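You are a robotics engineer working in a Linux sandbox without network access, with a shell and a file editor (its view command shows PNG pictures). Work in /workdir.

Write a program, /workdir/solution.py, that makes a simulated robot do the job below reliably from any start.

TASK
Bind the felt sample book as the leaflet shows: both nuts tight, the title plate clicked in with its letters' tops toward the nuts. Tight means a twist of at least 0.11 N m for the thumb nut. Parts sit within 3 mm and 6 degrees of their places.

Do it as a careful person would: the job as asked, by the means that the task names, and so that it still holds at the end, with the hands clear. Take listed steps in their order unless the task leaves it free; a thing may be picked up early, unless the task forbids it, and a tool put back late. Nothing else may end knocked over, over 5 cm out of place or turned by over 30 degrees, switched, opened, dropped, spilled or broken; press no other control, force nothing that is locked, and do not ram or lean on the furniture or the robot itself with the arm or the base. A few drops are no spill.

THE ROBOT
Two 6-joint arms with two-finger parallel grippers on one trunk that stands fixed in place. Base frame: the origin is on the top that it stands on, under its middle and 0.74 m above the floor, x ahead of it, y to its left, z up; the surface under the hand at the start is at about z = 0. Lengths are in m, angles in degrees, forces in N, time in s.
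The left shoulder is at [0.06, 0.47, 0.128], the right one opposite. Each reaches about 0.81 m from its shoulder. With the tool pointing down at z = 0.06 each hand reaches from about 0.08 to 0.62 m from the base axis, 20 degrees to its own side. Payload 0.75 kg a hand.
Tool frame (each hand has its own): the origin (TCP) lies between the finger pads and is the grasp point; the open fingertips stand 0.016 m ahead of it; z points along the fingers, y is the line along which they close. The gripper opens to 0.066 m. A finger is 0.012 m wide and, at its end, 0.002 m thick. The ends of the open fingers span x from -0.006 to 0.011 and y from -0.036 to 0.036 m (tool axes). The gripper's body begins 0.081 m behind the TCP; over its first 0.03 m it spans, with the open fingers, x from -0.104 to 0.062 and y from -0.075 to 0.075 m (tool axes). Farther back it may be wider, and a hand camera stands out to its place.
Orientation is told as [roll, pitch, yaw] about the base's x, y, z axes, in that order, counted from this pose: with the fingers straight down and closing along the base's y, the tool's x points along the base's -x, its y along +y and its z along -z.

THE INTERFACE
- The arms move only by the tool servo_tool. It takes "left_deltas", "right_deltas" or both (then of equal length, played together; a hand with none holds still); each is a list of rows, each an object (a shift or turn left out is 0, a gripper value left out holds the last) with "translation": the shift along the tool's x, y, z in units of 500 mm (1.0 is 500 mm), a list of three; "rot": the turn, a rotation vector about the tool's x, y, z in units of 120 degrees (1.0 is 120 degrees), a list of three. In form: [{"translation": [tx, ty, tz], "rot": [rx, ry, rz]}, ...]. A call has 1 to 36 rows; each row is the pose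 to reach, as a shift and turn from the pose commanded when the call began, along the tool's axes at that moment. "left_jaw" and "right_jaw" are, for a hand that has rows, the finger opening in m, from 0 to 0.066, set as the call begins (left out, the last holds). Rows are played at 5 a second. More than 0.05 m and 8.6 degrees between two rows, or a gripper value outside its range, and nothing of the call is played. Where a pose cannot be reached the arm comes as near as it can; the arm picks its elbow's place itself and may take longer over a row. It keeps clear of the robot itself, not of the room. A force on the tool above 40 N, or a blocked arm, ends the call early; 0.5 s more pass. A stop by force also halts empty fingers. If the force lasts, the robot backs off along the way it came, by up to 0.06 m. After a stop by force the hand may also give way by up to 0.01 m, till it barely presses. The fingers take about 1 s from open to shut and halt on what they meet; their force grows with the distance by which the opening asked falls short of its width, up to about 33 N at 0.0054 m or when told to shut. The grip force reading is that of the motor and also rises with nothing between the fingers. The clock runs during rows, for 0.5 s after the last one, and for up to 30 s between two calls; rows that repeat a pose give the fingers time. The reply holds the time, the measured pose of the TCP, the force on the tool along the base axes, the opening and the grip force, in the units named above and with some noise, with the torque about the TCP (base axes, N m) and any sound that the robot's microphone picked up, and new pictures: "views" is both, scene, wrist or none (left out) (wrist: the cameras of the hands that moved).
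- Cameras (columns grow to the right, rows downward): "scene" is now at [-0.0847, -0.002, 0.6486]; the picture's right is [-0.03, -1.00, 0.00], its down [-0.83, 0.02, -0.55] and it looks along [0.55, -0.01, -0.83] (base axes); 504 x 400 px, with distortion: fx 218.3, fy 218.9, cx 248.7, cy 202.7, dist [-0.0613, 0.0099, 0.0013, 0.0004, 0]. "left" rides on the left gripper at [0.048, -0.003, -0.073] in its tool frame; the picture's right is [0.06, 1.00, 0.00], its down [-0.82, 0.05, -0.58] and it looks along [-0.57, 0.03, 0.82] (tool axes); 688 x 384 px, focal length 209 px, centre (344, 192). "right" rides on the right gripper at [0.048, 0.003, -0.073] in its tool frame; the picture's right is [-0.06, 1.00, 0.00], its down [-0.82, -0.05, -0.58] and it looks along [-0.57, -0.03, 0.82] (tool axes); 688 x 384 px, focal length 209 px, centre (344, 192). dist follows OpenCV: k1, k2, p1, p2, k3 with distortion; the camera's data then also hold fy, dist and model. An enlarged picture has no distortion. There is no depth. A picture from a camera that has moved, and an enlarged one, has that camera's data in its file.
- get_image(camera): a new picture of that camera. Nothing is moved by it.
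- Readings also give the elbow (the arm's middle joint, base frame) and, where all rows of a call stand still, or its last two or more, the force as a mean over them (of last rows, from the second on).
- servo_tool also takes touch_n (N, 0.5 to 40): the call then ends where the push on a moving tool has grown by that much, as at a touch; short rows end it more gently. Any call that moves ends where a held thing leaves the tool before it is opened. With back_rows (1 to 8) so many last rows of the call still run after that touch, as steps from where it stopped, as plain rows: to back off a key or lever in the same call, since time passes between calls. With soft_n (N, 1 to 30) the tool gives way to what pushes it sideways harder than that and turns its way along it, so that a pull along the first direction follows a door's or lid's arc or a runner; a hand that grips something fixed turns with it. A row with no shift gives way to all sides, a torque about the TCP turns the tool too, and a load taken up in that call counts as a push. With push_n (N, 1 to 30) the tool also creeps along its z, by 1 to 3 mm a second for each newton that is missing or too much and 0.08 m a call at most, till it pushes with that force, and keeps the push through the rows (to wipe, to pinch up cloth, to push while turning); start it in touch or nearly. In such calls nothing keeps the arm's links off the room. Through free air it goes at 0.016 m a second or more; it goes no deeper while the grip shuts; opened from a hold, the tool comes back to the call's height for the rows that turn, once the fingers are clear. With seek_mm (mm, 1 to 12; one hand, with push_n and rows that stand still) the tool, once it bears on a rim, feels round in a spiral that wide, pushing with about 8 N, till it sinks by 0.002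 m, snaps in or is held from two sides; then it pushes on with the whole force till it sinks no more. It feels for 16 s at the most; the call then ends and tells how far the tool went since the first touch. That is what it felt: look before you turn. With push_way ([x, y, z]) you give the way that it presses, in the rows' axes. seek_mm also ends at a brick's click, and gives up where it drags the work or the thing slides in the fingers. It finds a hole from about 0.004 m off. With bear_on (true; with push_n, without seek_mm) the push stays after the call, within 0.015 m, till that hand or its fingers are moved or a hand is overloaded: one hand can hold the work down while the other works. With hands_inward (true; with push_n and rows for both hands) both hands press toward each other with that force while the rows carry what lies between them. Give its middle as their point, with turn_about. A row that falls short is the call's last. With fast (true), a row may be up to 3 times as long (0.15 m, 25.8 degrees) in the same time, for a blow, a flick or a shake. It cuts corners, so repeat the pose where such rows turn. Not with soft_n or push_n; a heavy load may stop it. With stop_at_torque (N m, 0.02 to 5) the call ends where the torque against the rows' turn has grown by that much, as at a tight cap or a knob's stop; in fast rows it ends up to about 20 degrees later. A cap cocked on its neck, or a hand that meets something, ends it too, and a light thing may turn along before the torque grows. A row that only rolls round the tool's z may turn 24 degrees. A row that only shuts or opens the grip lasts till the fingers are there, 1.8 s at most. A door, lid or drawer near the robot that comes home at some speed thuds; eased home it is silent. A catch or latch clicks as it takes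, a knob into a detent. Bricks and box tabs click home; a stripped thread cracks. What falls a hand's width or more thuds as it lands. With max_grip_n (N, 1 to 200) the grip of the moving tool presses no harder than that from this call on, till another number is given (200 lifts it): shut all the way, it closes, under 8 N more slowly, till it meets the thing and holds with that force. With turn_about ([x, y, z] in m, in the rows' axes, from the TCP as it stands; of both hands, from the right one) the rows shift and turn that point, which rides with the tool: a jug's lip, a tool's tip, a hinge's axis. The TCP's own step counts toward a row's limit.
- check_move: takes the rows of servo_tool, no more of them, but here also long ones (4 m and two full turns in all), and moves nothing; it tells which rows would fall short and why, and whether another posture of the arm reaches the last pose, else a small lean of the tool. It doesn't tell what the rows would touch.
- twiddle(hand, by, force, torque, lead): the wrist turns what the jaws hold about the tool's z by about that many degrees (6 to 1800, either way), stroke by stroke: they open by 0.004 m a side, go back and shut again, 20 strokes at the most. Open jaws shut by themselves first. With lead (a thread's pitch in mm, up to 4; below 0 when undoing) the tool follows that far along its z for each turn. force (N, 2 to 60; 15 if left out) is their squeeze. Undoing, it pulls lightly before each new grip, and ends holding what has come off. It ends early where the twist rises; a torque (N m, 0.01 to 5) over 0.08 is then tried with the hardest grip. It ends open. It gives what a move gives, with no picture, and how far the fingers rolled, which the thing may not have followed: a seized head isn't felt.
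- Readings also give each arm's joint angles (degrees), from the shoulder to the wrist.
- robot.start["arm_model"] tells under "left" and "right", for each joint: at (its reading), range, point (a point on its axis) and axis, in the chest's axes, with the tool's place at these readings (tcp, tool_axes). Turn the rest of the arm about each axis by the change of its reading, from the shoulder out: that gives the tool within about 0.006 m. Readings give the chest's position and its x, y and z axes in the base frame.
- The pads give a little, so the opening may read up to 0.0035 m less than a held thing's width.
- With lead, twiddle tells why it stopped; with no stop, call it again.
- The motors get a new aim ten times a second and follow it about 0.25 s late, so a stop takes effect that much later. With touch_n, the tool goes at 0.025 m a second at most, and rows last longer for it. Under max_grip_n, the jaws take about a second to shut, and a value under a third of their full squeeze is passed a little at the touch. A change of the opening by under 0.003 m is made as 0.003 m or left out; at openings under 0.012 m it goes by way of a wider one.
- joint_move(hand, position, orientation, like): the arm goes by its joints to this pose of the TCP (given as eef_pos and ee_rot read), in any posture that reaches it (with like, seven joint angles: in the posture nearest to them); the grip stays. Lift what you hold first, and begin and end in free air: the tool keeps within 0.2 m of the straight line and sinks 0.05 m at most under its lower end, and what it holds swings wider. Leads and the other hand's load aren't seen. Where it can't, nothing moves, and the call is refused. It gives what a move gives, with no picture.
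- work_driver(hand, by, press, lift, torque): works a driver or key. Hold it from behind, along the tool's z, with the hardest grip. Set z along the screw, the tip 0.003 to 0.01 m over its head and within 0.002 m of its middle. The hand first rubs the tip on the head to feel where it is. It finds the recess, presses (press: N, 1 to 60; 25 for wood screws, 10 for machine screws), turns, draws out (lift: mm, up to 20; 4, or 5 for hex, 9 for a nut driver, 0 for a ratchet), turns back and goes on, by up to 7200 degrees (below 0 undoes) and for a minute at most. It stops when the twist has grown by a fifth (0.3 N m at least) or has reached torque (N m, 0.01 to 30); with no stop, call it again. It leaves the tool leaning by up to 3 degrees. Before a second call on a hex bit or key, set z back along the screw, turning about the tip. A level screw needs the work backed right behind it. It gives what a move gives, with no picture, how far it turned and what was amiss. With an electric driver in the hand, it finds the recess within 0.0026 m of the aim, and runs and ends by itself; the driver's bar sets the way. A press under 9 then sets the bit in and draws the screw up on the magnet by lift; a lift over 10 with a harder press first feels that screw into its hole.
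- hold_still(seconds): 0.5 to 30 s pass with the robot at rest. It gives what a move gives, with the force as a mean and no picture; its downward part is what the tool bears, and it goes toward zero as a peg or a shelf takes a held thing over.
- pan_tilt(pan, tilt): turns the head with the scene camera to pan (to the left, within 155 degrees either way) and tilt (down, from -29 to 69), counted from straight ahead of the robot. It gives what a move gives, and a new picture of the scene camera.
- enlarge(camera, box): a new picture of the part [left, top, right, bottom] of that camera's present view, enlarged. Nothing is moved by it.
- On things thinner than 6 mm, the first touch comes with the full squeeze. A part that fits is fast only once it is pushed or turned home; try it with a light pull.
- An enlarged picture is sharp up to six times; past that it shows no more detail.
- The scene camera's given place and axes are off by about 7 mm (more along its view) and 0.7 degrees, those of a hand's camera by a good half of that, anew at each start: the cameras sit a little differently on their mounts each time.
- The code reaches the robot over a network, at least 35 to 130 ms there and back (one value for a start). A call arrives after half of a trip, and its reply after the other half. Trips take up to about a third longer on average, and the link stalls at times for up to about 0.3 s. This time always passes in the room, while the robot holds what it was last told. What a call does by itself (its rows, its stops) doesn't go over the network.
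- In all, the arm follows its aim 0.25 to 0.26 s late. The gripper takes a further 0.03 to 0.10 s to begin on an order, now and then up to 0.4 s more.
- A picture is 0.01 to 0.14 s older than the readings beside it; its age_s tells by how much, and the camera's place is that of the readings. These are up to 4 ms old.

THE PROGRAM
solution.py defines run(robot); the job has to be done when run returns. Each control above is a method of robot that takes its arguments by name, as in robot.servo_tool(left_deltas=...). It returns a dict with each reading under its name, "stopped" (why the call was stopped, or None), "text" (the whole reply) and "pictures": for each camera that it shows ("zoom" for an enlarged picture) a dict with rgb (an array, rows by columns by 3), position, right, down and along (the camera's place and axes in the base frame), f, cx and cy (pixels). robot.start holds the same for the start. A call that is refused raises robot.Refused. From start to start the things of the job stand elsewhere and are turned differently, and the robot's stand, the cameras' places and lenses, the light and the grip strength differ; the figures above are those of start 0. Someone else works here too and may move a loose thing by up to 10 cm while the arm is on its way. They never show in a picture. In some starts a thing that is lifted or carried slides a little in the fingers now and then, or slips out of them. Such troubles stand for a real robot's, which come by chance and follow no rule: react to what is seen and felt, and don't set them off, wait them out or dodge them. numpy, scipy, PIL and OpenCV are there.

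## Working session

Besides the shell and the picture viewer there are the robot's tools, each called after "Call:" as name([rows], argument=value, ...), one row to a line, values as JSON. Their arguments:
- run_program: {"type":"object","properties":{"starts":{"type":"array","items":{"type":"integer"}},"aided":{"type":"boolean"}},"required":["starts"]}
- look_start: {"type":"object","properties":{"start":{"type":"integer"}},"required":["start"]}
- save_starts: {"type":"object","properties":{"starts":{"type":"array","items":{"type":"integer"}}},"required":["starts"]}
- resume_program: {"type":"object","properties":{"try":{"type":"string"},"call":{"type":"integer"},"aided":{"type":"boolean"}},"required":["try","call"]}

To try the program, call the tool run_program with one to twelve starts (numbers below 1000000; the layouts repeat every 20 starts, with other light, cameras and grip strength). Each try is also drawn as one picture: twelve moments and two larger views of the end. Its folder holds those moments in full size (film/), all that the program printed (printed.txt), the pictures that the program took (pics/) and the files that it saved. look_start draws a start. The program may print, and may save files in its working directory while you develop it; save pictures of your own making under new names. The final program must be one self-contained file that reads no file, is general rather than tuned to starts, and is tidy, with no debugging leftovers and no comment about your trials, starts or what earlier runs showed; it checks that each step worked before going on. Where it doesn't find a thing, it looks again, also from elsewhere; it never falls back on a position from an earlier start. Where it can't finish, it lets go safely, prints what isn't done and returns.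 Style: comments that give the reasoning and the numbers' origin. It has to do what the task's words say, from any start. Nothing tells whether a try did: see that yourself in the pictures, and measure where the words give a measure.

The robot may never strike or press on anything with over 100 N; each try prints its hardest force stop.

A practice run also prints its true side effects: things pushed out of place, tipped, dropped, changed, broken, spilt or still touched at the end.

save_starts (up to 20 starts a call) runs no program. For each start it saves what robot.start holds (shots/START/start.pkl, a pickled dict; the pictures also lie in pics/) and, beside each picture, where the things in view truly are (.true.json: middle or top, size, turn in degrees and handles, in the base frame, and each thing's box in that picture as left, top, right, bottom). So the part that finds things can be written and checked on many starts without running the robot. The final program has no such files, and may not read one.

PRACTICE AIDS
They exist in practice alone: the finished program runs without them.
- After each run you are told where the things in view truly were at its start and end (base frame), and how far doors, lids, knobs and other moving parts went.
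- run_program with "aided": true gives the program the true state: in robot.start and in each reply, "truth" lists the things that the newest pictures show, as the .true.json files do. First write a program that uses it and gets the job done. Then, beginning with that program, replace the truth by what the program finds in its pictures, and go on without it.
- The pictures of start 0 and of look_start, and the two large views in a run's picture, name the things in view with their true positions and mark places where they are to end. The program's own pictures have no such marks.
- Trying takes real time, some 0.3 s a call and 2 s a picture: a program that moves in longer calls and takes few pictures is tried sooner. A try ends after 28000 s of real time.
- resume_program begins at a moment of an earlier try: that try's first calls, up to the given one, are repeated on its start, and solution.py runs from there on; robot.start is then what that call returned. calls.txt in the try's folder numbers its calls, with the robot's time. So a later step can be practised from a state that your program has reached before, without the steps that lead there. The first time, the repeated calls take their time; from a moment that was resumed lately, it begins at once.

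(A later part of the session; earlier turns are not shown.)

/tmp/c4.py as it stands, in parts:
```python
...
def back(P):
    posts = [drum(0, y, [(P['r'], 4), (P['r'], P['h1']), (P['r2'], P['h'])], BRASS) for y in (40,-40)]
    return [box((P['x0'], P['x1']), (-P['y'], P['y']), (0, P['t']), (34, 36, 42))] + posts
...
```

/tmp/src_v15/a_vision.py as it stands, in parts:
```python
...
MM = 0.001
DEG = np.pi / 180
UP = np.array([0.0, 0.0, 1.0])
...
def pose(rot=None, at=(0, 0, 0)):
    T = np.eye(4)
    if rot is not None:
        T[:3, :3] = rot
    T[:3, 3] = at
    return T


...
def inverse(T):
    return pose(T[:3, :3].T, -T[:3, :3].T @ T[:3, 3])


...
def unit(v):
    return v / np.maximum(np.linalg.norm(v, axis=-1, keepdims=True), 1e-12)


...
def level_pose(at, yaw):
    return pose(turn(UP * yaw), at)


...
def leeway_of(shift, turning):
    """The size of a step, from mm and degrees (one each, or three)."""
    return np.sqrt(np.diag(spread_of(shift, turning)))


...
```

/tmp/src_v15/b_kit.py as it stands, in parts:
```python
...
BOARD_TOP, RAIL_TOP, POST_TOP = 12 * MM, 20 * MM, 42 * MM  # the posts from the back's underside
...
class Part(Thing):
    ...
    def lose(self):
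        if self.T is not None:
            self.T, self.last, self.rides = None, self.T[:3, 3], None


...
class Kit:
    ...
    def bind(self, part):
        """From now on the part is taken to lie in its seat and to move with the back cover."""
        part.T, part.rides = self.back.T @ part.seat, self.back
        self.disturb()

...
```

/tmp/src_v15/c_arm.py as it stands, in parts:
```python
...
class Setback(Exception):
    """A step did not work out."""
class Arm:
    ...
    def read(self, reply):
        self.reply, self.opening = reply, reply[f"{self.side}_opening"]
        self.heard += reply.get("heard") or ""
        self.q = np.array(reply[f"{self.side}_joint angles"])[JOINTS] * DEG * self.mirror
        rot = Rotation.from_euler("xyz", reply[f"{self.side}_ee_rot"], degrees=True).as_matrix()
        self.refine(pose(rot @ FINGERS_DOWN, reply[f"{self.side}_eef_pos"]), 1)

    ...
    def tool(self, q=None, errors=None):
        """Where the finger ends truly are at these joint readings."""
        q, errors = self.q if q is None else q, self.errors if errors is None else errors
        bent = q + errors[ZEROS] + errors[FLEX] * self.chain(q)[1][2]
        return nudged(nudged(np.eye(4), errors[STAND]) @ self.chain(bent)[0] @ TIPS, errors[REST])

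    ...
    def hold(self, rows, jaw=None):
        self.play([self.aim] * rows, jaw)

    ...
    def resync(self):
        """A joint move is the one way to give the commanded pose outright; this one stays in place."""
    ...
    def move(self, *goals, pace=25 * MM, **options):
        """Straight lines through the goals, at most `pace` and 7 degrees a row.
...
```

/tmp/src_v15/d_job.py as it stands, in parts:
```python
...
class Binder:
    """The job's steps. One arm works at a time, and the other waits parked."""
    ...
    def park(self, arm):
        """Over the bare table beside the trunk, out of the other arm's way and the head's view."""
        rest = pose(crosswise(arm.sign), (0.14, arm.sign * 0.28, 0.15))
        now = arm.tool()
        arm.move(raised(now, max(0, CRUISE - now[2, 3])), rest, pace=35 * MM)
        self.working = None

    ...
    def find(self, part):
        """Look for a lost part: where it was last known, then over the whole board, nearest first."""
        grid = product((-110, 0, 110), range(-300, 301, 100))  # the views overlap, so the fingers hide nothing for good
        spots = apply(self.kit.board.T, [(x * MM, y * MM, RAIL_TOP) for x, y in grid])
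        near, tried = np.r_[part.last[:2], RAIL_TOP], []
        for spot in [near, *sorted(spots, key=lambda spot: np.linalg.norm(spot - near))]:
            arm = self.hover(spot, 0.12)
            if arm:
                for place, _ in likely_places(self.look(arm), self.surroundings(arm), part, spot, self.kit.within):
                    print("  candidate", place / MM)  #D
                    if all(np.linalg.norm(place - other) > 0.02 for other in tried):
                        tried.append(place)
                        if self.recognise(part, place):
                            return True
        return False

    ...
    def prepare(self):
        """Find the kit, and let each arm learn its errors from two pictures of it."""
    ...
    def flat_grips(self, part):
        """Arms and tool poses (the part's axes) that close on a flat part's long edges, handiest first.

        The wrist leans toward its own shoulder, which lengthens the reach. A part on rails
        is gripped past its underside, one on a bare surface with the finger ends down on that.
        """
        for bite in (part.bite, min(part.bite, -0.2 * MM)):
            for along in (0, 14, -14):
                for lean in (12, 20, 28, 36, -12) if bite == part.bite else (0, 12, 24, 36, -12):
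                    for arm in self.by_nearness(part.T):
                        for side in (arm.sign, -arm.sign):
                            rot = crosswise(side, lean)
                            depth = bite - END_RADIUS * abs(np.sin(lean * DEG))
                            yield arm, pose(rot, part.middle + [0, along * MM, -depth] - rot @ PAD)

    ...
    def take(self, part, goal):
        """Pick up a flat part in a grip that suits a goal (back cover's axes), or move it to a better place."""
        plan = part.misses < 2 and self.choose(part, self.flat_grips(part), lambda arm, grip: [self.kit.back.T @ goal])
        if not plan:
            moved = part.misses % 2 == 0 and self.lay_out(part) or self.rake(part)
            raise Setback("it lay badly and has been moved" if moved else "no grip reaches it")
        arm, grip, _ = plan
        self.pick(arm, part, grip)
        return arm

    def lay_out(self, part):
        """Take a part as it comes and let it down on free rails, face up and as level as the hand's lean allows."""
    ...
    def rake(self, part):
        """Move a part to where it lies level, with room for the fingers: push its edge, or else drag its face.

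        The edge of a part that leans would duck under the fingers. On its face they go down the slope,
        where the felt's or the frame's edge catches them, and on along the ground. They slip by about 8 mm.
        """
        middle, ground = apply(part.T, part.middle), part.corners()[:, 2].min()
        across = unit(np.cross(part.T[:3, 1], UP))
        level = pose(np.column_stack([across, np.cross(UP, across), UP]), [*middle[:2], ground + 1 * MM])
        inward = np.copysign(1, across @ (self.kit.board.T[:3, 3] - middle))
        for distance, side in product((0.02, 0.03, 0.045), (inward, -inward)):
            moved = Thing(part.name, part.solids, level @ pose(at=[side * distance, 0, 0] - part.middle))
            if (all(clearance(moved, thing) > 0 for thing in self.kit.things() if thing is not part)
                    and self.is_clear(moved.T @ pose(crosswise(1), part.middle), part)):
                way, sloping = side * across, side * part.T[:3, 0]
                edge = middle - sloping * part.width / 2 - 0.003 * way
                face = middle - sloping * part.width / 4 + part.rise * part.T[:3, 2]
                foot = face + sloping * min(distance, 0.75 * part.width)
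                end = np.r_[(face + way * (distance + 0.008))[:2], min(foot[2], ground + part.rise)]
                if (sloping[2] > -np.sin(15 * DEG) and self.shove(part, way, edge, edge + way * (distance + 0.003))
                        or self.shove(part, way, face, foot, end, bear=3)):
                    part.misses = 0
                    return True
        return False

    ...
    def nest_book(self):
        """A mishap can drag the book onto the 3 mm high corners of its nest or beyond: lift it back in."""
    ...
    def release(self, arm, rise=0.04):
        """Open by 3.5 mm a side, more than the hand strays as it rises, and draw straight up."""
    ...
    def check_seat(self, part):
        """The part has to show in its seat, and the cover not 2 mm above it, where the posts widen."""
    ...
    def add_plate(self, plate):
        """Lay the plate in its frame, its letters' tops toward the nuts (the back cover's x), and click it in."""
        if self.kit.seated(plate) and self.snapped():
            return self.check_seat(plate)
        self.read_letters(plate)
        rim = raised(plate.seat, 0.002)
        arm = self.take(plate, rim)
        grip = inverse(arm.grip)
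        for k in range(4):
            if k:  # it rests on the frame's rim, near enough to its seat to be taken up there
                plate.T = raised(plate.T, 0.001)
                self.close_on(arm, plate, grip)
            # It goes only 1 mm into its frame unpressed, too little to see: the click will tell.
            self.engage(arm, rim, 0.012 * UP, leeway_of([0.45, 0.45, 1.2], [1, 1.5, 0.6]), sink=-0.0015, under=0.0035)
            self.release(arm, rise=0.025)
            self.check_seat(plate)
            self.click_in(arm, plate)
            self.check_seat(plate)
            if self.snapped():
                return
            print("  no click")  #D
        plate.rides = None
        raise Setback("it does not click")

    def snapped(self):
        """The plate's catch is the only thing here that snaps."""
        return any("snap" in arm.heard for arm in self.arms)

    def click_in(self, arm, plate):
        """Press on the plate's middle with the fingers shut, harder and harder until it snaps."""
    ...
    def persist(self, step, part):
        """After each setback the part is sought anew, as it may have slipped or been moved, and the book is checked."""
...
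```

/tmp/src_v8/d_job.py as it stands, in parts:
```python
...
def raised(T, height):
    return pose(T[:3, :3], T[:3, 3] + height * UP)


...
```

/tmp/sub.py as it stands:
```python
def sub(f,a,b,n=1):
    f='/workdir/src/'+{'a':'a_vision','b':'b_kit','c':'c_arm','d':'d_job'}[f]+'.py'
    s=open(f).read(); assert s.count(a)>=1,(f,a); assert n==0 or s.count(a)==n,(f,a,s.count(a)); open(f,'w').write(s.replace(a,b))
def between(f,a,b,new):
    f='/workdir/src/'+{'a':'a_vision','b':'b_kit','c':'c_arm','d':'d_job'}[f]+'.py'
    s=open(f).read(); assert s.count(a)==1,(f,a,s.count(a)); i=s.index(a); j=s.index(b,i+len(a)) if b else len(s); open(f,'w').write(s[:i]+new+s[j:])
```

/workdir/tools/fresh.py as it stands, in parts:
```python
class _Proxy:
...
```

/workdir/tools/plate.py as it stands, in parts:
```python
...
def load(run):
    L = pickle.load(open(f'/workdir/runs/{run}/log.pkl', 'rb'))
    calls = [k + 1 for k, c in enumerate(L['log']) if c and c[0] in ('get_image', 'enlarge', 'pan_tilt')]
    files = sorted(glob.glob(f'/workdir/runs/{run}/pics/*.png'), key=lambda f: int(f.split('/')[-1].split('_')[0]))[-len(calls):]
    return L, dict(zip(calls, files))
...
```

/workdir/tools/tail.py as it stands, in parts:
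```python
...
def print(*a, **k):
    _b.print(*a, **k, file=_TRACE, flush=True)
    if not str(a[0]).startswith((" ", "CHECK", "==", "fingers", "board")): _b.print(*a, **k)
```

View /tmp/m.png

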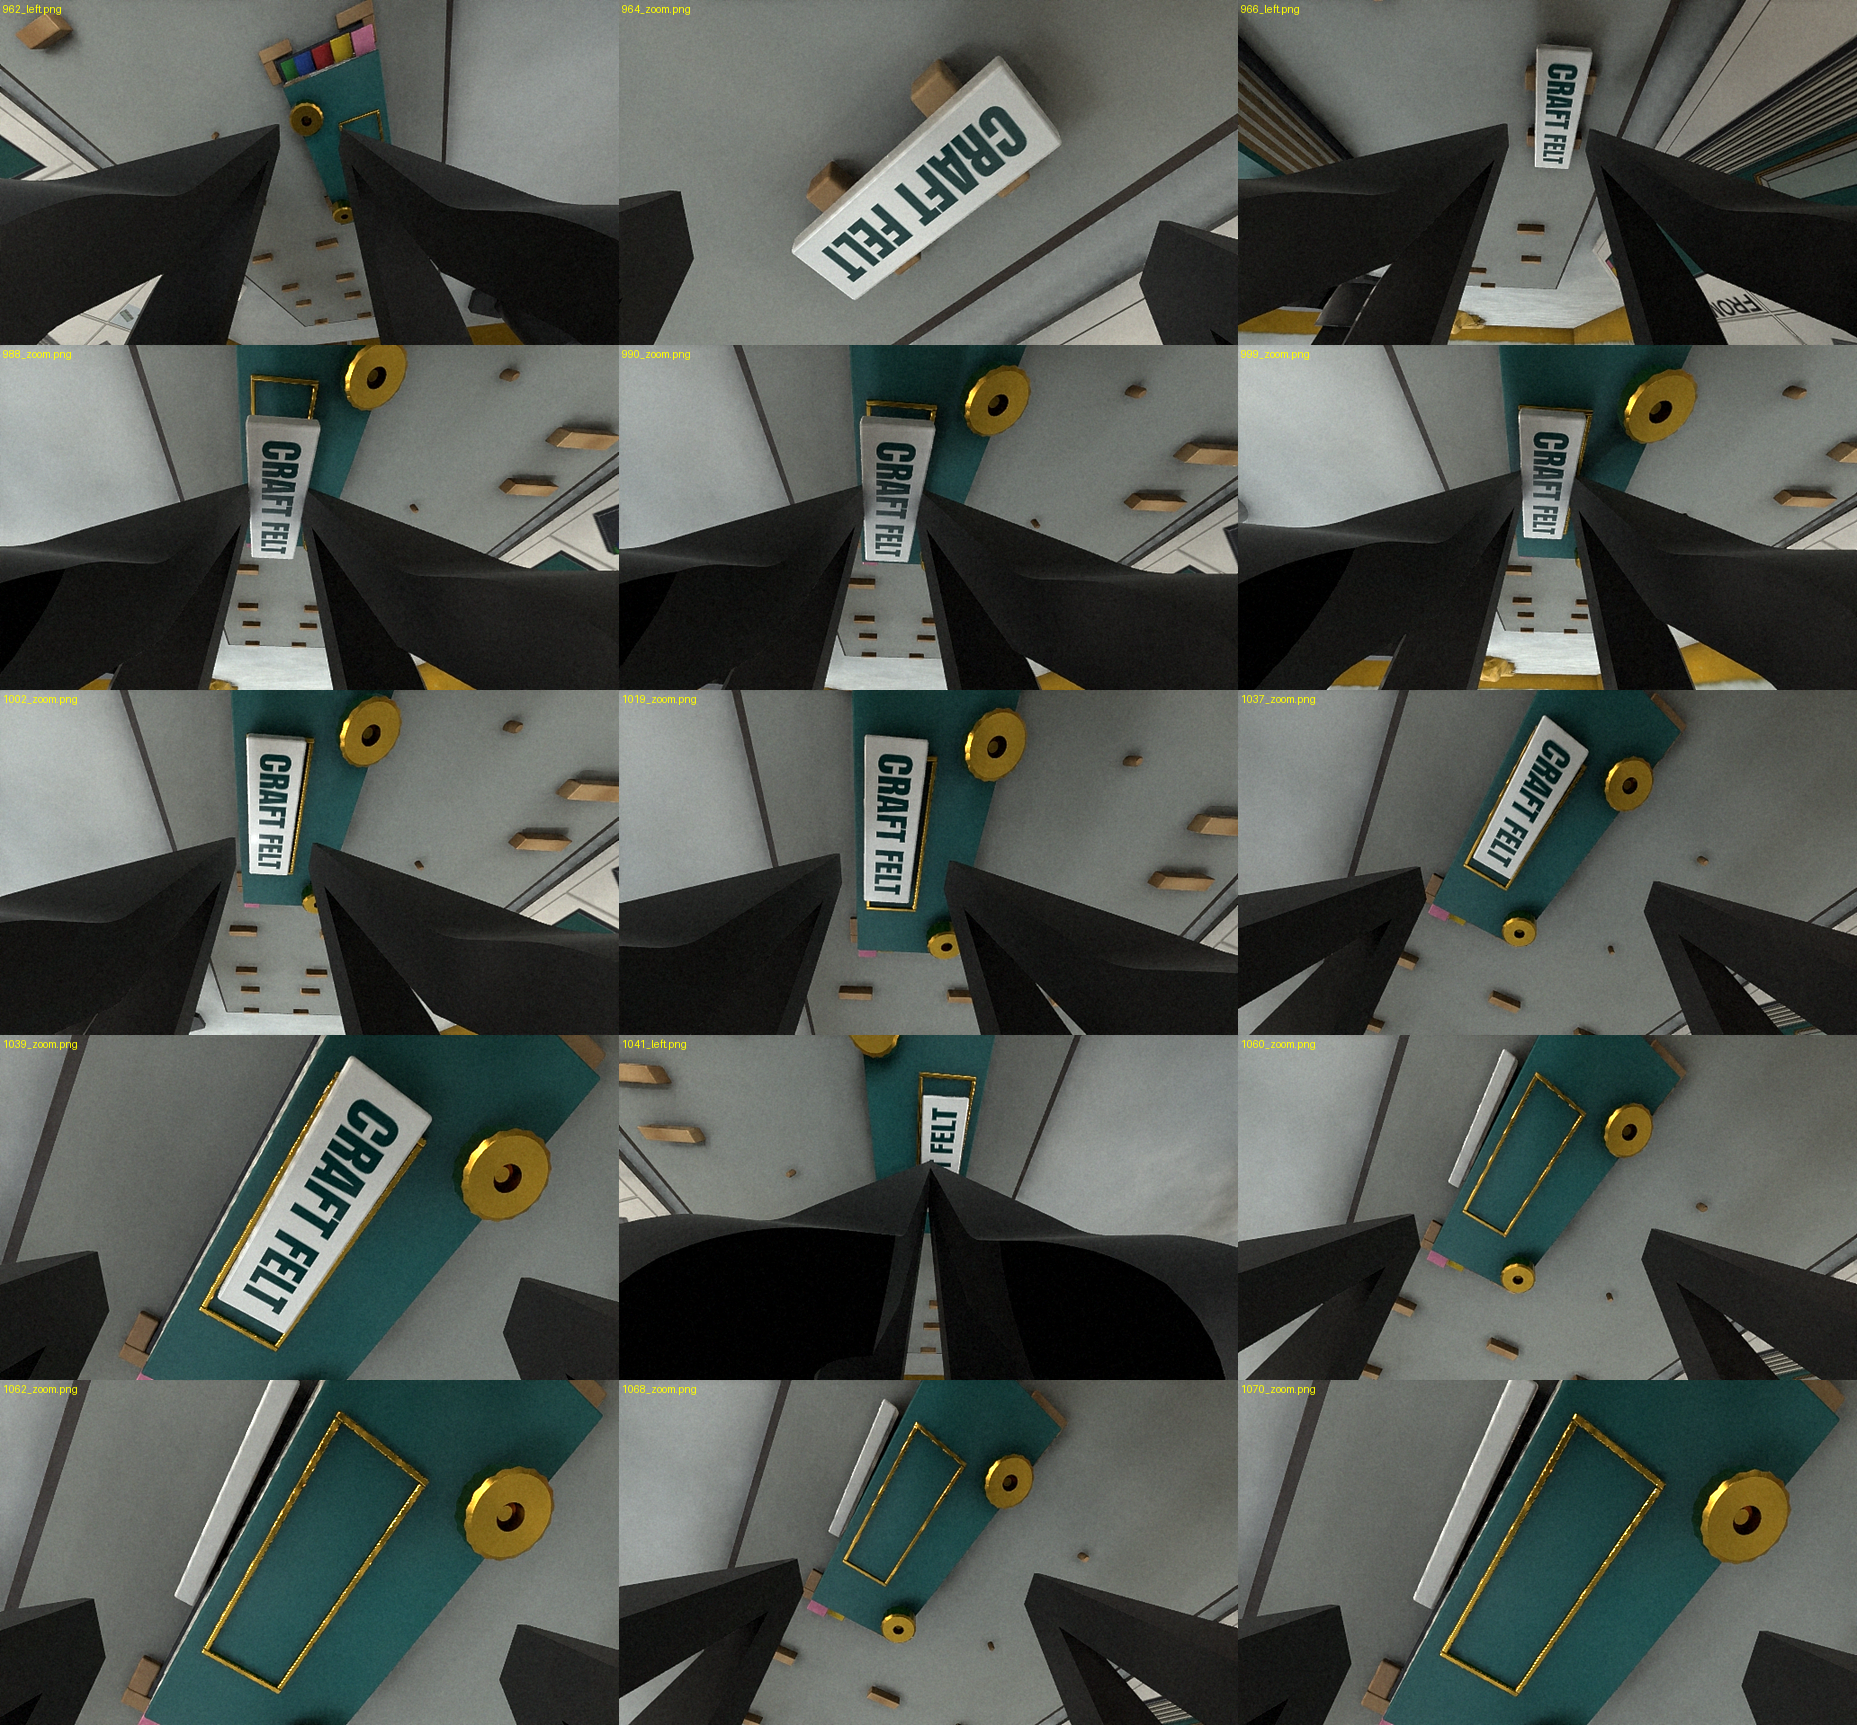

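```bash
cd /workdir; for f in runs/0[4-7]*/trace.txt runs/0[4-7]*/printed.txt; do [ -f $f ] && grep -q "  press 6" $f && { echo -n "$(echo $f | cut -d/ -f2) "; tac $f | awk '/== title plate|CHECKPOINT.*(thumb nut|shoved)/{exit} {print}' | tac | grep -E "aligned|engaged|seen|lies|no click|snap" | sed -E 's/\] \[.*\]( snap)?$/]\1/' | awk '{ if ($1=="press") printf "SNAP%s ", $2; else if ($1=="no") printf "NOCLICK\n        "; else { s=$0; gsub(/[\[\]]/," ",s); n=split(s,a," "); if ($1=="lies") printf "lies:%s(%s,%s) ", substr(a[2],1,1), a[4], a[5]; else printf "%s(%s,%s,%s) ", substr(a[1],1,3), a[2], a[3], a[4] } } END{print ""}'; }; done 2>/dev/null | tail -80
```

```text
048_start70 ali(-0.47,0.43,1.77) eng(-0.28,0.08,-0.84) see(0.46,-0.24,0.08) lies:T(0.23,-0.) SNAP14 lies:T(0.11,-0.47) 
049_start104 ali(-0.23,-0.12,2.64) eng(-0.17,-0.73,-0.36) see(-0.13,-1.56,-0.38) lies:T(-0.24,-0.36) SNAP14 lies:T(0.03,-0.17) 
049_start105 ali(0.05,-0.4,3.49) eng(1.55,0.25,1.59) eng(0.69,0.98,-0.68) see(1.03,-0.37,0.74) lies:T(0.25,0.35) SNAP14 lies:T(0.17,0.01) 
049_start107 ali(-0.21,0.24,2.41) eng(0.24,0.17,-1.73) see(1.01,-0.06,-0.23) lies:T(0.06,-0.18) ali(0.15,-0.28,2.96) eng(-0.04,-0.7,-0.8) see(0.08,-0.85,-0.65) lies:T(-0.13,-0.34) ali(0.44,0.18,2.08) eng(0.16,0.89,-1.52) see(0.09,0.45,-1.11) lies:T(-0.01,0.36) SNAP14 lies:T(-0.09,0.1) 
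049_start108 ali(-0.02,0.43,3.47) eng(-0.29,0.21,-1.13) see(0.01,0.59,-0.86) lies:F(0.28,0.27) SNAP14 lies:F(0.41,-0.22) 
049_start109 ali(0.41,0.37,2.33) eng(-0.03,-0.61,0.74) see(-0.18,-0.66,0.63) lies:F(-0.04,-0.1) SNAP14 lies:T(0.21,0.) 
049_start111 ali(1.65,0.69,3.59) eng(1.39,0.63,0.92) see(0.44,-0.07,1.89) lies:T(0.29,-0.01) SNAP14 lies:T(0.31,-0.6) 
049_start119 ali(-0.19,-0.19,3.14) eng(-0.73,1.14,-0.5) see(0.15,-0.53,-0.06) lies:T(0.08,0.28) SNAP14 lies:T(0.03,-0.23) 
050_start121 ali(-0.07,-0.15,1.54) eng(-0.07,-0.05,1.74) eng(-0.47,-0.29,-0.24) see(-0.45,-0.91,0.04) lies:T(-0.01,0.01) SNAP14 lies:T(0.2,-0.14) 
050_start123 ali(-0.33,-0.36,2.14) eng(-0.49,-0.4,-0.86) see(0.43,-0.14,-0.44) lies:T(0.09,0.02) SNAP14 lies:T(-0.01,0.06) 
050_start130 ali(0.04,0.07,3.38) eng(-0.46,0.78,0.36) see(-0.67,1.5,0.56) lies:T(-0.25,0.09) ali(-0.39,0.05,3.02) eng(0.04,-0.13,-0.5) see(-0.45,0.56,-1.12) lies:T(-0.17,0.2) SNAP18 lies:T(0.07,-0.32) 
050_start133 ali(-0.24,-0.44,1.95) eng(0.12,0.31,-0.86) see(1.15,-0.72,0.19) lies:F(0.22,0.15) SNAP14 lies:T(0.44,-0.02) 
050_start136 ali(0.18,-0.34,2.35) eng(-0.18,-0.25,-0.41) see(0.31,-0.63,-0.09) lies:T(0.17,0.32) SNAP14 lies:T(0.34,-0.18) 
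050_start140 ali(0.26,-0.05,3.63) eng(-0.58,0.06,-0.64) see(-0.47,-0.82,-0.07) lies:T(-0.55,0.18) SNAP14 lies:T(-0.49,-0.2) 
050_start146 ali(-0.02,0.07,2.63) eng(-0.07,-0.6,1.46) eng(0.35,-0.01,0.64) see(0.59,0.33,1.1) lies:T(0.18,0.15) SNAP14 lies:T(0.26,0.11) 
050_start152 ali(0.03,-0.16,2.15) eng(0.52,-1.43,-0.06) see(0.93,-2.78,1.38) lies:F(0.33,-0.08) SNAP18 lies:T(0.59,-0.02) 
056_start200 ali(-0.06,-0.04,2.4) eng(-0.31,0.29,-0.67) see(-0.26,0.96,-0.35) lies:T(0.02,-0.02) SNAP14 lies:T(0.28,0.31) 
056_start201 ali(0.5,0.77,2.78) eng(0.31,1.03,-0.75) see(0.4,0.38,-0.85) lies:T(0.21,0.15) SNAP14 lies:T(0.31,-0.26) 
056_start202 ali(0.29,0.47,3.36) eng(0.35,0.17,-0.35) see(0.85,-1.21,2.17) lies:T(0.25,0.28) SNAP14 lies:T(0.41,-0.13) 
056_start203 ali(0.38,0.32,1.4) eng(-0.65,0.22,-1.09) see(-0.41,2.12,-0.22) lies:T(0.28,0.01) SNAP14 lies:T(0.39,0.31) 
056_start204 ali(0.46,0.05,2.29) eng(0.25,0.06,-0.64) see(0.28,-1.,0.53) lies:T(0.24,0.) SNAP10 lies:T(0.4,-0.32) 
056_start205 ali(0.49,0.25,2.93) eng(-0.47,-0.2,0.36) see(-0.67,-1.1,0.86) lies:F(-0.14,0.01) SNAP14 lies:F(-0.05,0.11) 
056_start206 ali(0.6,0.41,2.91) eng(0.12,-0.13,-0.29) see(0.06,1.02,-0.98) lies:T(0.04,0.41) SNAP14 lies:T(0.01,-0.2) 
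056_start207 ali(0.36,0.52,3.61) eng(-1.,0.36,-0.33) see(-0.46,0.67,0.06) lies:F(-0.02,0.06) SNAP14 lies:T(-0.02,0.16) 
056_start208 ali(0.23,0.78,3.56) eng(-0.56,0.71,-0.72) see(0.11,-0.23,-0.67) lies:F(-0.,0.) SNAP14 lies:T(0.4,0.03) 
056_start209 ali(0.39,0.7,2.85) eng(-0.45,-0.7,-1.16) see(-0.61,-0.67,-1.18) lies:T(-0.34,-0.18) SNAP14 lies:T(0.03,0.45) 
058_start217 ali(0.5,0.36,2.45) eng(0.25,0.09,-1.57) see(0.02,0.57,-1.19) lies:F(-0.08,0.17) SNAP14 lies:T(-0.13,-0.07) 
060_start217 ali(0.44,-0.01,3.69) eng(0.33,0.33,0.08) see(0.57,-0.38,0.82) lies:F(-0.21,0.16) SNAP10 lies:T(-0.13,0.06) 
061_start217 ali(0.11,0.5,2.73) eng(0.13,0.34,-0.88) see(0.24,0.28,-0.73) lies:T(0.14,0.45) SNAP14 lies:T(0.32,0.12) 
062_start220 ali(0.16,0.77,2.49) eng(-0.81,0.61,0.61) see(-0.33,-0.12,0.66) lies:T(-0.17,0.04) SNAP10 lies:T(-0.11,-0.03) 
062_start221 ali(-0.18,0.03,2.46) eng(0.11,-0.28,0.16) see(0.13,-0.61,0.58) lies:T(-0.01,0.33) SNAP14 lies:T(0.1,-0.01) 
062_start222 ali(0.25,0.66,2.15) eng(0.09,0.41,-1.68) see(0.65,0.48,-0.62) lies:F(0.23,0.) SNAP10 lies:T(0.27,0.23) 
062_start223 ali(-0.09,0.06,2.88) eng(-0.65,-0.08,0.6) see(-0.4,-0.54,-0.) lies:T(-0.1,-0.01) SNAP14 lies:T(0.12,0.06) 
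062_start224 ali(-0.22,-0.52,2.05) eng(0.04,-0.25,-0.69) see(1.11,-0.2,1.64) lies:T(0.54,-0.) SNAP14 lies:T(0.34,-0.26) 
062_start225 ali(0.34,0.21,1.62) eng(-0.03,0.39,-0.67) see(0.48,-0.75,0.22) lies:T(0.22,0.36) SNAP14 lies:T(0.3,-0.08) 
062_start226 ali(0.09,0.49,1.63) eng(0.15,0.06,-1.17) see(0.57,-0.5,0.22) lies:T(0.04,0.14) SNAP14 lies:T(-0.02,-0.13) 
062_start227 ali(0.18,0.17,3.51) eng(-0.3,-0.08,-0.15) see(0.33,-0.71,0.24) lies:T(0.16,0.35) SNAP10 lies:T(0.47,-0.06) 
062_start228 ali(0.63,0.71,2.62) eng(-0.06,0.48,-1.59) see(0.32,0.63,-0.89) lies:T(0.12,0.35) SNAP14 lies:T(0.44,-0.05) 
062_start229 ali(0.27,0.57,2.42) eng(0.68,-0.56,-0.88) see(0.48,-1.75,0.86) lies:T(-0.02,0.4) SNAP14 lies:T(0.25,-0.26) 
062_start230 ali(0.55,-0.69,2.73) eng(-0.66,-1.27,-1.56) see(0.29,-1.02,-1.93) lies:T(0.36,-0.51) SNAP14 lies:T(0.31,-0.09) 
062_start231 ali(-0.2,-0.35,2.65) eng(-0.73,-0.08,-0.48) see(0.93,0.38,1.29) lies:T(0.21,-0.) SNAP14 lies:T(0.18,-0.61) 
076_start249 ali(0.23,0.17,3.25) eng(-0.07,0.49,-0.45) see(0.05,-0.94,0.04) lies:T(0.1,0.27) SNAP14 lies:T(0.29,-0.07) 
077_start249 ali(0.4,0.53,2.76) eng(-0.42,0.15,0.64) see(-0.5,-2.21,1.74) lies:F(-0.06,0.01) SNAP14 lies:T(0.26,0.43) 
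078_start253 ali(-0.24,0.49,2.99) eng(-0.22,0.15,-1.12) see(0.66,-0.36,-0.19) lies:T(0.43,0.32) SNAP14 lies:T(0.48,-0.29) 
078_start255 ali(0.34,-0.43,3.21) eng(-0.16,-0.66,0.48) see(1.22,0.12,2.36) lies:T(0.38,-0.06) SNAP14 lies:T(0.39,-0.35) 
078_start256 ali(0.12,0.46,3.03) eng(-0.24,0.18,-0.02) see(0.15,-1.25,0.8) lies:T(0.08,0.32) SNAP14 lies:T(0.33,-0.26) 
078_start257 ali(-0.09,0.22,2.16) eng(0.3,0.25,-0.23) see(0.81,-0.57,1.69) lies:T(0.23,0.47) SNAP14 lies:T(0.43,0.13) 
078_start258 ali(0.58,-0.52,2.85) eng(0.35,-0.37,-1.38) see(-0.06,-1.79,-1.35) lies:T(0.04,-0.) SNAP10 lies:T(0.13,-0.31) 
078_start259 ali(0.04,0.24,2.46) eng(-0.1,0.36,-0.78) see(0.16,0.23,-0.58) lies:T(0.03,0.28) SNAP14 lies:T(0.12,-0.02) 
078_start260 ali(0.38,0.31,2.03) eng(-0.64,0.85,-0.36) see(-0.04,0.73,-0.78) lies:F(0.02,-0.01) SNAP14 lies:T(0.14,0.01) 
078_start261 ali(0.49,0.74,1.45) eng(0.62,0.45,-1.23) see(-0.18,1.9,-1.19) lies:T(-0.13,0.) SNAP14 lies:T(0.1,0.31) 
078_start262 ali(0.1,0.01,2.01) eng(-0.97,-0.3,-1.14) see(-1.02,-0.2,-0.41) lies:F(-0.24,-0.01) SNAP14 lies:T(-0.22,-0.07) 
078_start263 ali(0.29,0.72,2.23) eng(-1.11,1.01,-0.64) see(-0.08,0.31,-0.15) lies:T(-0.07,0.01) SNAP14 lies:T(0.17,-0.06) 
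078_start264 ali(0.44,0.04,2.62) eng(-0.14,0.89,-0.97) see(-1.38,1.57,0.52) lies:T(-0.5,-0.09) SNAP14 lies:T(-0.22,-0.26) 
078_start265 ali(0.17,0.29,3.59) eng(0.47,-0.14,1.81) eng(0.91,-0.47,-0.47) see(0.9,-1.09,0.95) lies:T(0.11,0.32) SNAP14 lies:T(0.07,0.04) 
046_start14 ali(0.1,-0.2,3.2) eng(0.1,-0.23,0.99) see(0.3,-0.76,1.3) lies:F(0.05,0.36) SNAP10 lies:F(0.06,-0.02) 
046_start17 ali(0.18,0.39,1.89) eng(-0.4,-0.08,-0.1) see(0.06,-0.4,0.27) lies:T(0.02,0.43) SNAP14 lies:T(0.27,-0.08) 
046_start18 ali(-0.04,0.13,2.71) eng(-0.05,-0.59,0.74) see(-0.78,-1.17,2.26) lies:T(-0.01,0.) SNAP14 lies:T(0.39,-0.4) 
046_start41 ali(-0.3,-0.01,1.49) eng(0.17,0.19,-0.99) see(0.49,-0.22,-0.01) lies:T(0.18,0.03) SNAP14 lies:T(0.31,0.21) 
046_start42 ali(-0.39,0.19,1.38) eng(-0.18,0.54,-0.13) see(0.45,-1.68,2.06) lies:F(0.3,0.01) SNAP14 lies:T(0.61,0.15) 
046_start43 ali(-0.42,-0.35,1.79) eng(0.91,0.4,-1.13) see(0.28,1.47,0.1) lies:T(0.09,0.2) SNAP14 lies:T(0.21,0.03) 
```

```bash
cd /workdir; python - <<'E'
exec(open('/tmp/sub.py').read())
sub('d', '''        The wrist leans toward its own shoulder, which lengthens the reach. A part on rails
        is gripped past its underside, one on a bare surface with the finger ends down on that.
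        """
        for bite in (part.bite, min(part.bite, -0.2 * MM)):''', '''        The wrist leans toward its own shoulder, which lengthens the reach. A thin part on rails
        is gripped past its underside, and on a bare surface with the finger ends down on that.
        A thick part is gripped higher where a rim is in the way.
        """
        for bite in (part.bite, -0.2 * MM if part.bite > 0 else part.bite - 1.5 * MM):''')
sub('d', '''            moved = part.misses % 2 == 0 and self.lay_out(part) or self.rake(part)
''', '''            moved = part.misses % 2 == 0 and self.lay_out(part) or self.rake(part)
            part.misses = 0
''')
sub('d', '''                    part.misses = 0
                    return True
''', '''                    return True
''')
sub('d', '''        across = unit(np.cross(part.T[:3, 1], UP))
''', '''        if part is self.kit.plate and ground > RAIL_TOP + 0.005:  # so narrow, it would tumble as it fell off the book
            return False
        across = unit(np.cross(part.T[:3, 1], UP))
''')
between('d', '''        grip = inverse(arm.grip)
        for k in range(4):''', '''    def snapped(self):''', '''        # It goes only 1 mm into its frame unpressed, too little to see: the click will tell.
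        self.engage(arm, rim, 0.012 * UP, leeway_of([0.45, 0.45, 1.2], [1, 1.5, 0.6]), sink=-0.0015, under=0.0035)
        self.release(arm, rise=0.025)
        self.check_seat(plate)
        self.click_in(arm, plate)
        if not self.snapped():  # it rests on the frame's rim, and the press may have shifted it
            plate.rides = None
            raise Setback("it does not click")
        self.check_seat(plate)

''')
E
sed -n '/def add_plate/,/def click_in/p' src/d_job.py
cat > /tmp/x2.py <<'E'
exec(open('/workdir/tools/fresh.py').read().split('def _snap')[0])
START, OFFS = 249, [(-2.5, 0, 0), (2.5, 0, 0), (0, 3.5, 0), (-2, -3, 0), (0, 0, 4), (-4, 2, 3), (3, -3, -3)]
def _run(robot):
    b = Binder(_Proxy(robot, _pickle.load(open(f'/workdir/shots/{START}/start.pkl', 'rb'))))
    for a in b.arms:
        a.read(robot.start); a.resync()
        if a.tool()[2, 3] < 0.1:
            a.hold(2, jaw=0.034); a.move(raised(a.tool(), 0.06))
    _find_kit = b.find_kit
    def find_kit():
        kit = _find_kit()
        for p in kit.pages: kit.bind(p)
        for n, y in zip(kit.nuts, (40, -40)):
            n.seat = pose(at=np.array([0, y, 33]) * MM); kit.bind(n)
        return kit
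    b.find_kit = find_kit
    b.find = lambda p: True
    b.prepare()
    del b.find_kit, b.find; b.checkpoint("prepared")
    p = b.kit.plate
    engage = b.engage
    def wrong(arm, entry, *more, **options):
        if OFFS:
            x, y, yaw = OFFS.pop(0)
            print("OFF", x, y, yaw)
            entry = entry @ level_pose(np.array([x, y, 0]) * MM, yaw * DEG)
        return engage(arm, entry, *more, **options)
    b.engage = wrong
    p.lose()
    if START == 290: p.last = (b.kit.back.T @ p.seat)[:3, 3]
    b.nest_book()
    b.persist(b.add_plate, p)
    b.park(b.working)
E
./build.sh /tmp/x2.py
```

```text
    def add_plate(self, plate):
        """Lay the plate in its frame, its letters' tops toward the nuts (the back cover's x), and click it in."""
        if self.kit.seated(plate) and self.snapped():
            return self.check_seat(plate)
        self.read_letters(plate)
        rim = raised(plate.seat, 0.002)
        arm = self.take(plate, rim)
        # It goes only 1 mm into its frame unpressed, too little to see: the click will tell.
        self.engage(arm, rim, 0.012 * UP, leeway_of([0.45, 0.45, 1.2], [1, 1.5, 0.6]), sink=-0.0015, under=0.0035)
        self.release(arm, rise=0.025)
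        self.check_seat(plate)
        self.click_in(arm, plate)
        if not self.snapped():  # it rests on the frame's rim, and the press may have shifted it
            plate.rides = None
            raise Setback("it does not click")
        self.check_seat(plate)

    def snapped(self):
        """The plate's catch is the only thing here that snaps."""
        return any("snap" in arm.heard for arm in self.arms)

    def click_in(self, arm, plate):
```

Call:
resume_program(try="071_start249", call=909)

```text
start 249: the program ran to its end; ended at 1298 s after 69 calls; force stops 0; side effects: none; picture: runs/080_start249/film.png
truly, at the start (base frame, m): green sample leaf middle [0.275, 0.164, 0.022], turned -90.0 degrees; spacer strip middle [0.275, 0.325, 0.022], turned -90.0 degrees; blue sample leaf middle [0.455, -0.186, 0.022], turned -90.0 degrees; spacer strip middle [0.365, 0.325, 0.022], turned -90.0 degrees; red sample leaf middle [0.455, 0.164, 0.022], turned -90.0 degrees; spacer strip middle [0.455, 0.325, 0.022], turned -90.0 degrees; yellow sample leaf middle [0.275, -0.186, 0.022], turned -90.0 degrees; spacer strip middle [0.275, -0.345, 0.022], turned -90.0 degrees; pink sample leaf middle [0.365, 0.164, 0.022], turned -90.0 degrees; spacer strip middle [0.365, -0.345, 0.022], turned -90.0 degrees; front cover middle [0.365, -0.181, 0.023], turned -90.0 degrees; thumb nut middle [0.5, -0.034, 0.019], turned 167.0 degrees; thumb nut middle [0.432, -0.089, 0.019], turned -44.0 degrees; title plate middle [0.465, -0.01, 0.023], turned -90.0 degrees; back cover middle [0.305, -0.01, 0.033], turned -90.0 degrees; sample book kit board middle [0.365, -0.01, 0.01], turned -90.0 degrees
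truly, at the end (base frame, m): green sample leaf middle [0.302, -0.012, 0.021], turned -92.0 degrees; blue sample leaf middle [0.303, -0.012, 0.026], turned -92.0 degrees; red sample leaf middle [0.303, -0.011, 0.031], turned -92.0 degrees; yellow sample leaf middle [0.302, -0.012, 0.036], turned -92.0 degrees; pink sample leaf middle [0.303, -0.011, 0.041], turned -92.0 degrees; front cover middle [0.303, -0.006, 0.046], turned -92.0 degrees; thumb nut middle [0.32, -0.05, 0.054], turned 161.0 degrees; thumb nut middle [0.322, 0.03, 0.052], turned -123.0 degrees; title plate middle [0.294, -0.006, 0.049], turned -92.0 degrees; back cover middle [0.303, -0.01, 0.035], turned -92.0 degrees; sample book kit board middle [0.365, -0.01, 0.01], turned -90.0 degrees
OFF -2.5 0 0
real 75 cpu 13
```

```bash
cd /workdir; cat /tmp/x2.py; ls runs | tail -5; cat runs/080*/trace.txt | tail -60
```

```text
exec(open('/workdir/tools/fresh.py').read().split('def _snap')[0])
START, OFFS = 249, [(-2.5, 0, 0), (2.5, 0, 0), (0, 3.5, 0), (-2, -3, 0), (0, 0, 4), (-4, 2, 3), (3, -3, -3)]
def _run(robot):
    b = Binder(_Proxy(robot, _pickle.load(open(f'/workdir/shots/{START}/start.pkl', 'rb'))))
    for a in b.arms:
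        a.read(robot.start); a.resync()
        if a.tool()[2, 3] < 0.1:
            a.hold(2, jaw=0.034); a.move(raised(a.tool(), 0.06))
    _find_kit = b.find_kit
    def find_kit():
        kit = _find_kit()
        for p in kit.pages: kit.bind(p)
        for n, y in zip(kit.nuts, (40, -40)):
            n.seat = pose(at=np.array([0, y, 33]) * MM); kit.bind(n)
        return kit
    b.find_kit = find_kit
    b.find = lambda p: True
    b.prepare()
    del b.find_kit, b.find; b.checkpoint("prepared")
    p = b.kit.plate
    engage = b.engage
    def wrong(arm, entry, *more, **options):
        if OFFS:
            x, y, yaw = OFFS.pop(0)
            print("OFF", x, y, yaw)
            entry = entry @ level_pose(np.array([x, y, 0]) * MM, yaw * DEG)
        return engage(arm, entry, *more, **options)
    b.engage = wrong
    p.lose()
    if START == 290: p.last = (b.kit.back.T @ p.seat)[:3, 3]
    b.nest_book()
    b.persist(b.add_plate, p)
    b.park(b.working)
079_start275
079_start276
079_start277
079_start290
080_start249
board [ 0.36 -0.    0.  ] [0.  0.  1.5] 0.64570254
fingers 1.0 [ 47.39  -1.27 -91.31]
  look 0 call 12 left blur 26.9 met 0.97 of 348 back cover:9/9 thumb nut:9/13 thumb nut:2/3
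  look 1 call 14 left blur 3.5 met 0.96 of 382 back cover:11/16 thumb nut:21/24 thumb nut:10/14
fingers 1.0 [ 45.95   1.37 -87.53]
  look 2 call 19 right blur 27.0 met 0.97 of 327 back cover:3/3 thumb nut:1/4 thumb nut:6/6
  look 3 call 21 right blur 3.1 met 0.97 of 391 back cover:5/5 thumb nut:8/12 thumb nut:22/23
CHECKPOINT 22 prepared
  look 4 call 24 right blur 4.0 met 0.78 of 647 back cover:18/71 thumb nut:45/61 thumb nut:60/87
  look 5 call 26 right blur 1.8 met 0.92 of 318 back cover:0/1 thumb nut:59/61 thumb nut:0/0
  candidate [460.22   2.37  20.  ]
  look 6 call 29 left blur 6.0 met 0.85 of 276 back cover:0/0 thumb nut:0/0 thumb nut:0/0
  ways [(131, 0), (130, 0), (122, 0), (122, 0), (120, 0), (120, 0), (120, 0), (120, 0)] [458.09  -1.91  19.87]
  look 7 call 32 right blur 2.7 met 0.93 of 299 back cover:0/0 thumb nut:0/0 thumb nut:0/0
  ink 0.44300422 0.84442943
  look 8 call 34 right blur 1.3 met 0.89 of 213 back cover:0/0 thumb nut:0/0 thumb nut:0/0
  shut 0.0187 [   0.13    3.34    6.28 1000.  ]
OFF -2.5 0 0
  look 9 call 39 right blur 1.6 met 0.95 of 427 back cover:0/0 title plate:45/47 thumb nut:3/6 thumb nut:60/74
  look 10 call 41 right blur 0.9 met 0.90 of 532 back cover:0/0 title plate:68/68 thumb nut:0/0 thumb nut:90/139
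   back moved [-0.05 -0.52  0.04 -0.04  0.03 -0.06] grip [ 0.05 -0.08 -0.19 -0.1   0.17  0.05]
   beside [ 0.38 -0.5  19.5  -0.26  0.12  0.09] [-1.4, -2.3, -0.9]
   aligned [ 0.34  0.3   1.31 -0.37  0.16  0.14] [2.0, 3.3, 0.2]
   engaged [-0.47  0.4   0.52 -0.57  0.31 -0.25] [2.4, 2.4, 2.6]
  look 11 call 53 right blur 0.8 met 0.79 of 530 back cover:0/0 title plate:42/59 thumb nut:0/0 thumb nut:100/155
   back moved [-0.33 -0.16  0.05 -0.04  0.01 -0.18] grip [-0.79  0.07  0.68  0.32  0.29 -0.04]
   seen [-0.42  0.94  0.1  -0.84  0.03 -0.13] [2.4, 2.4, 2.6]
  look 12 call 56 right blur 0.7 met 0.81 of 530 back cover:0/0 thumb nut:0/0 thumb nut:50/90
  look 13 call 57 right blur 0.5 met 0.86 of 525 back cover:0/0 thumb nut:0/0 thumb nut:71/90
  lies False 0.77 [-0.01 -0.05 -0.07  0.01  0.02 -0.25]
  press 6 [-2.74  1.22  1.77  0.84 -0.26  0.22] [2.6, 5.5, 14.9] None
  press 10 [-2.82  1.08  1.47  1.02 -0.35  0.18] [0.8, -0.7, 18.1] None
  press 14 [-1.8   1.3   0.64  1.29 -0.48  0.14] [1.8, -0.1, 19.5] snap
  look 14 call 67 right blur 1.6 met 0.70 of 597 back cover:0/0 thumb nut:7/30 thumb nut:63/112
  look 15 call 68 right blur 0.6 met 0.89 of 597 back cover:0/0 thumb nut:21/34 thumb nut:83/113
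  lies True 0.81 [ 0.05 -0.06  0.25 -0.02  0.   -0.03]
real 75 cpu 13
```

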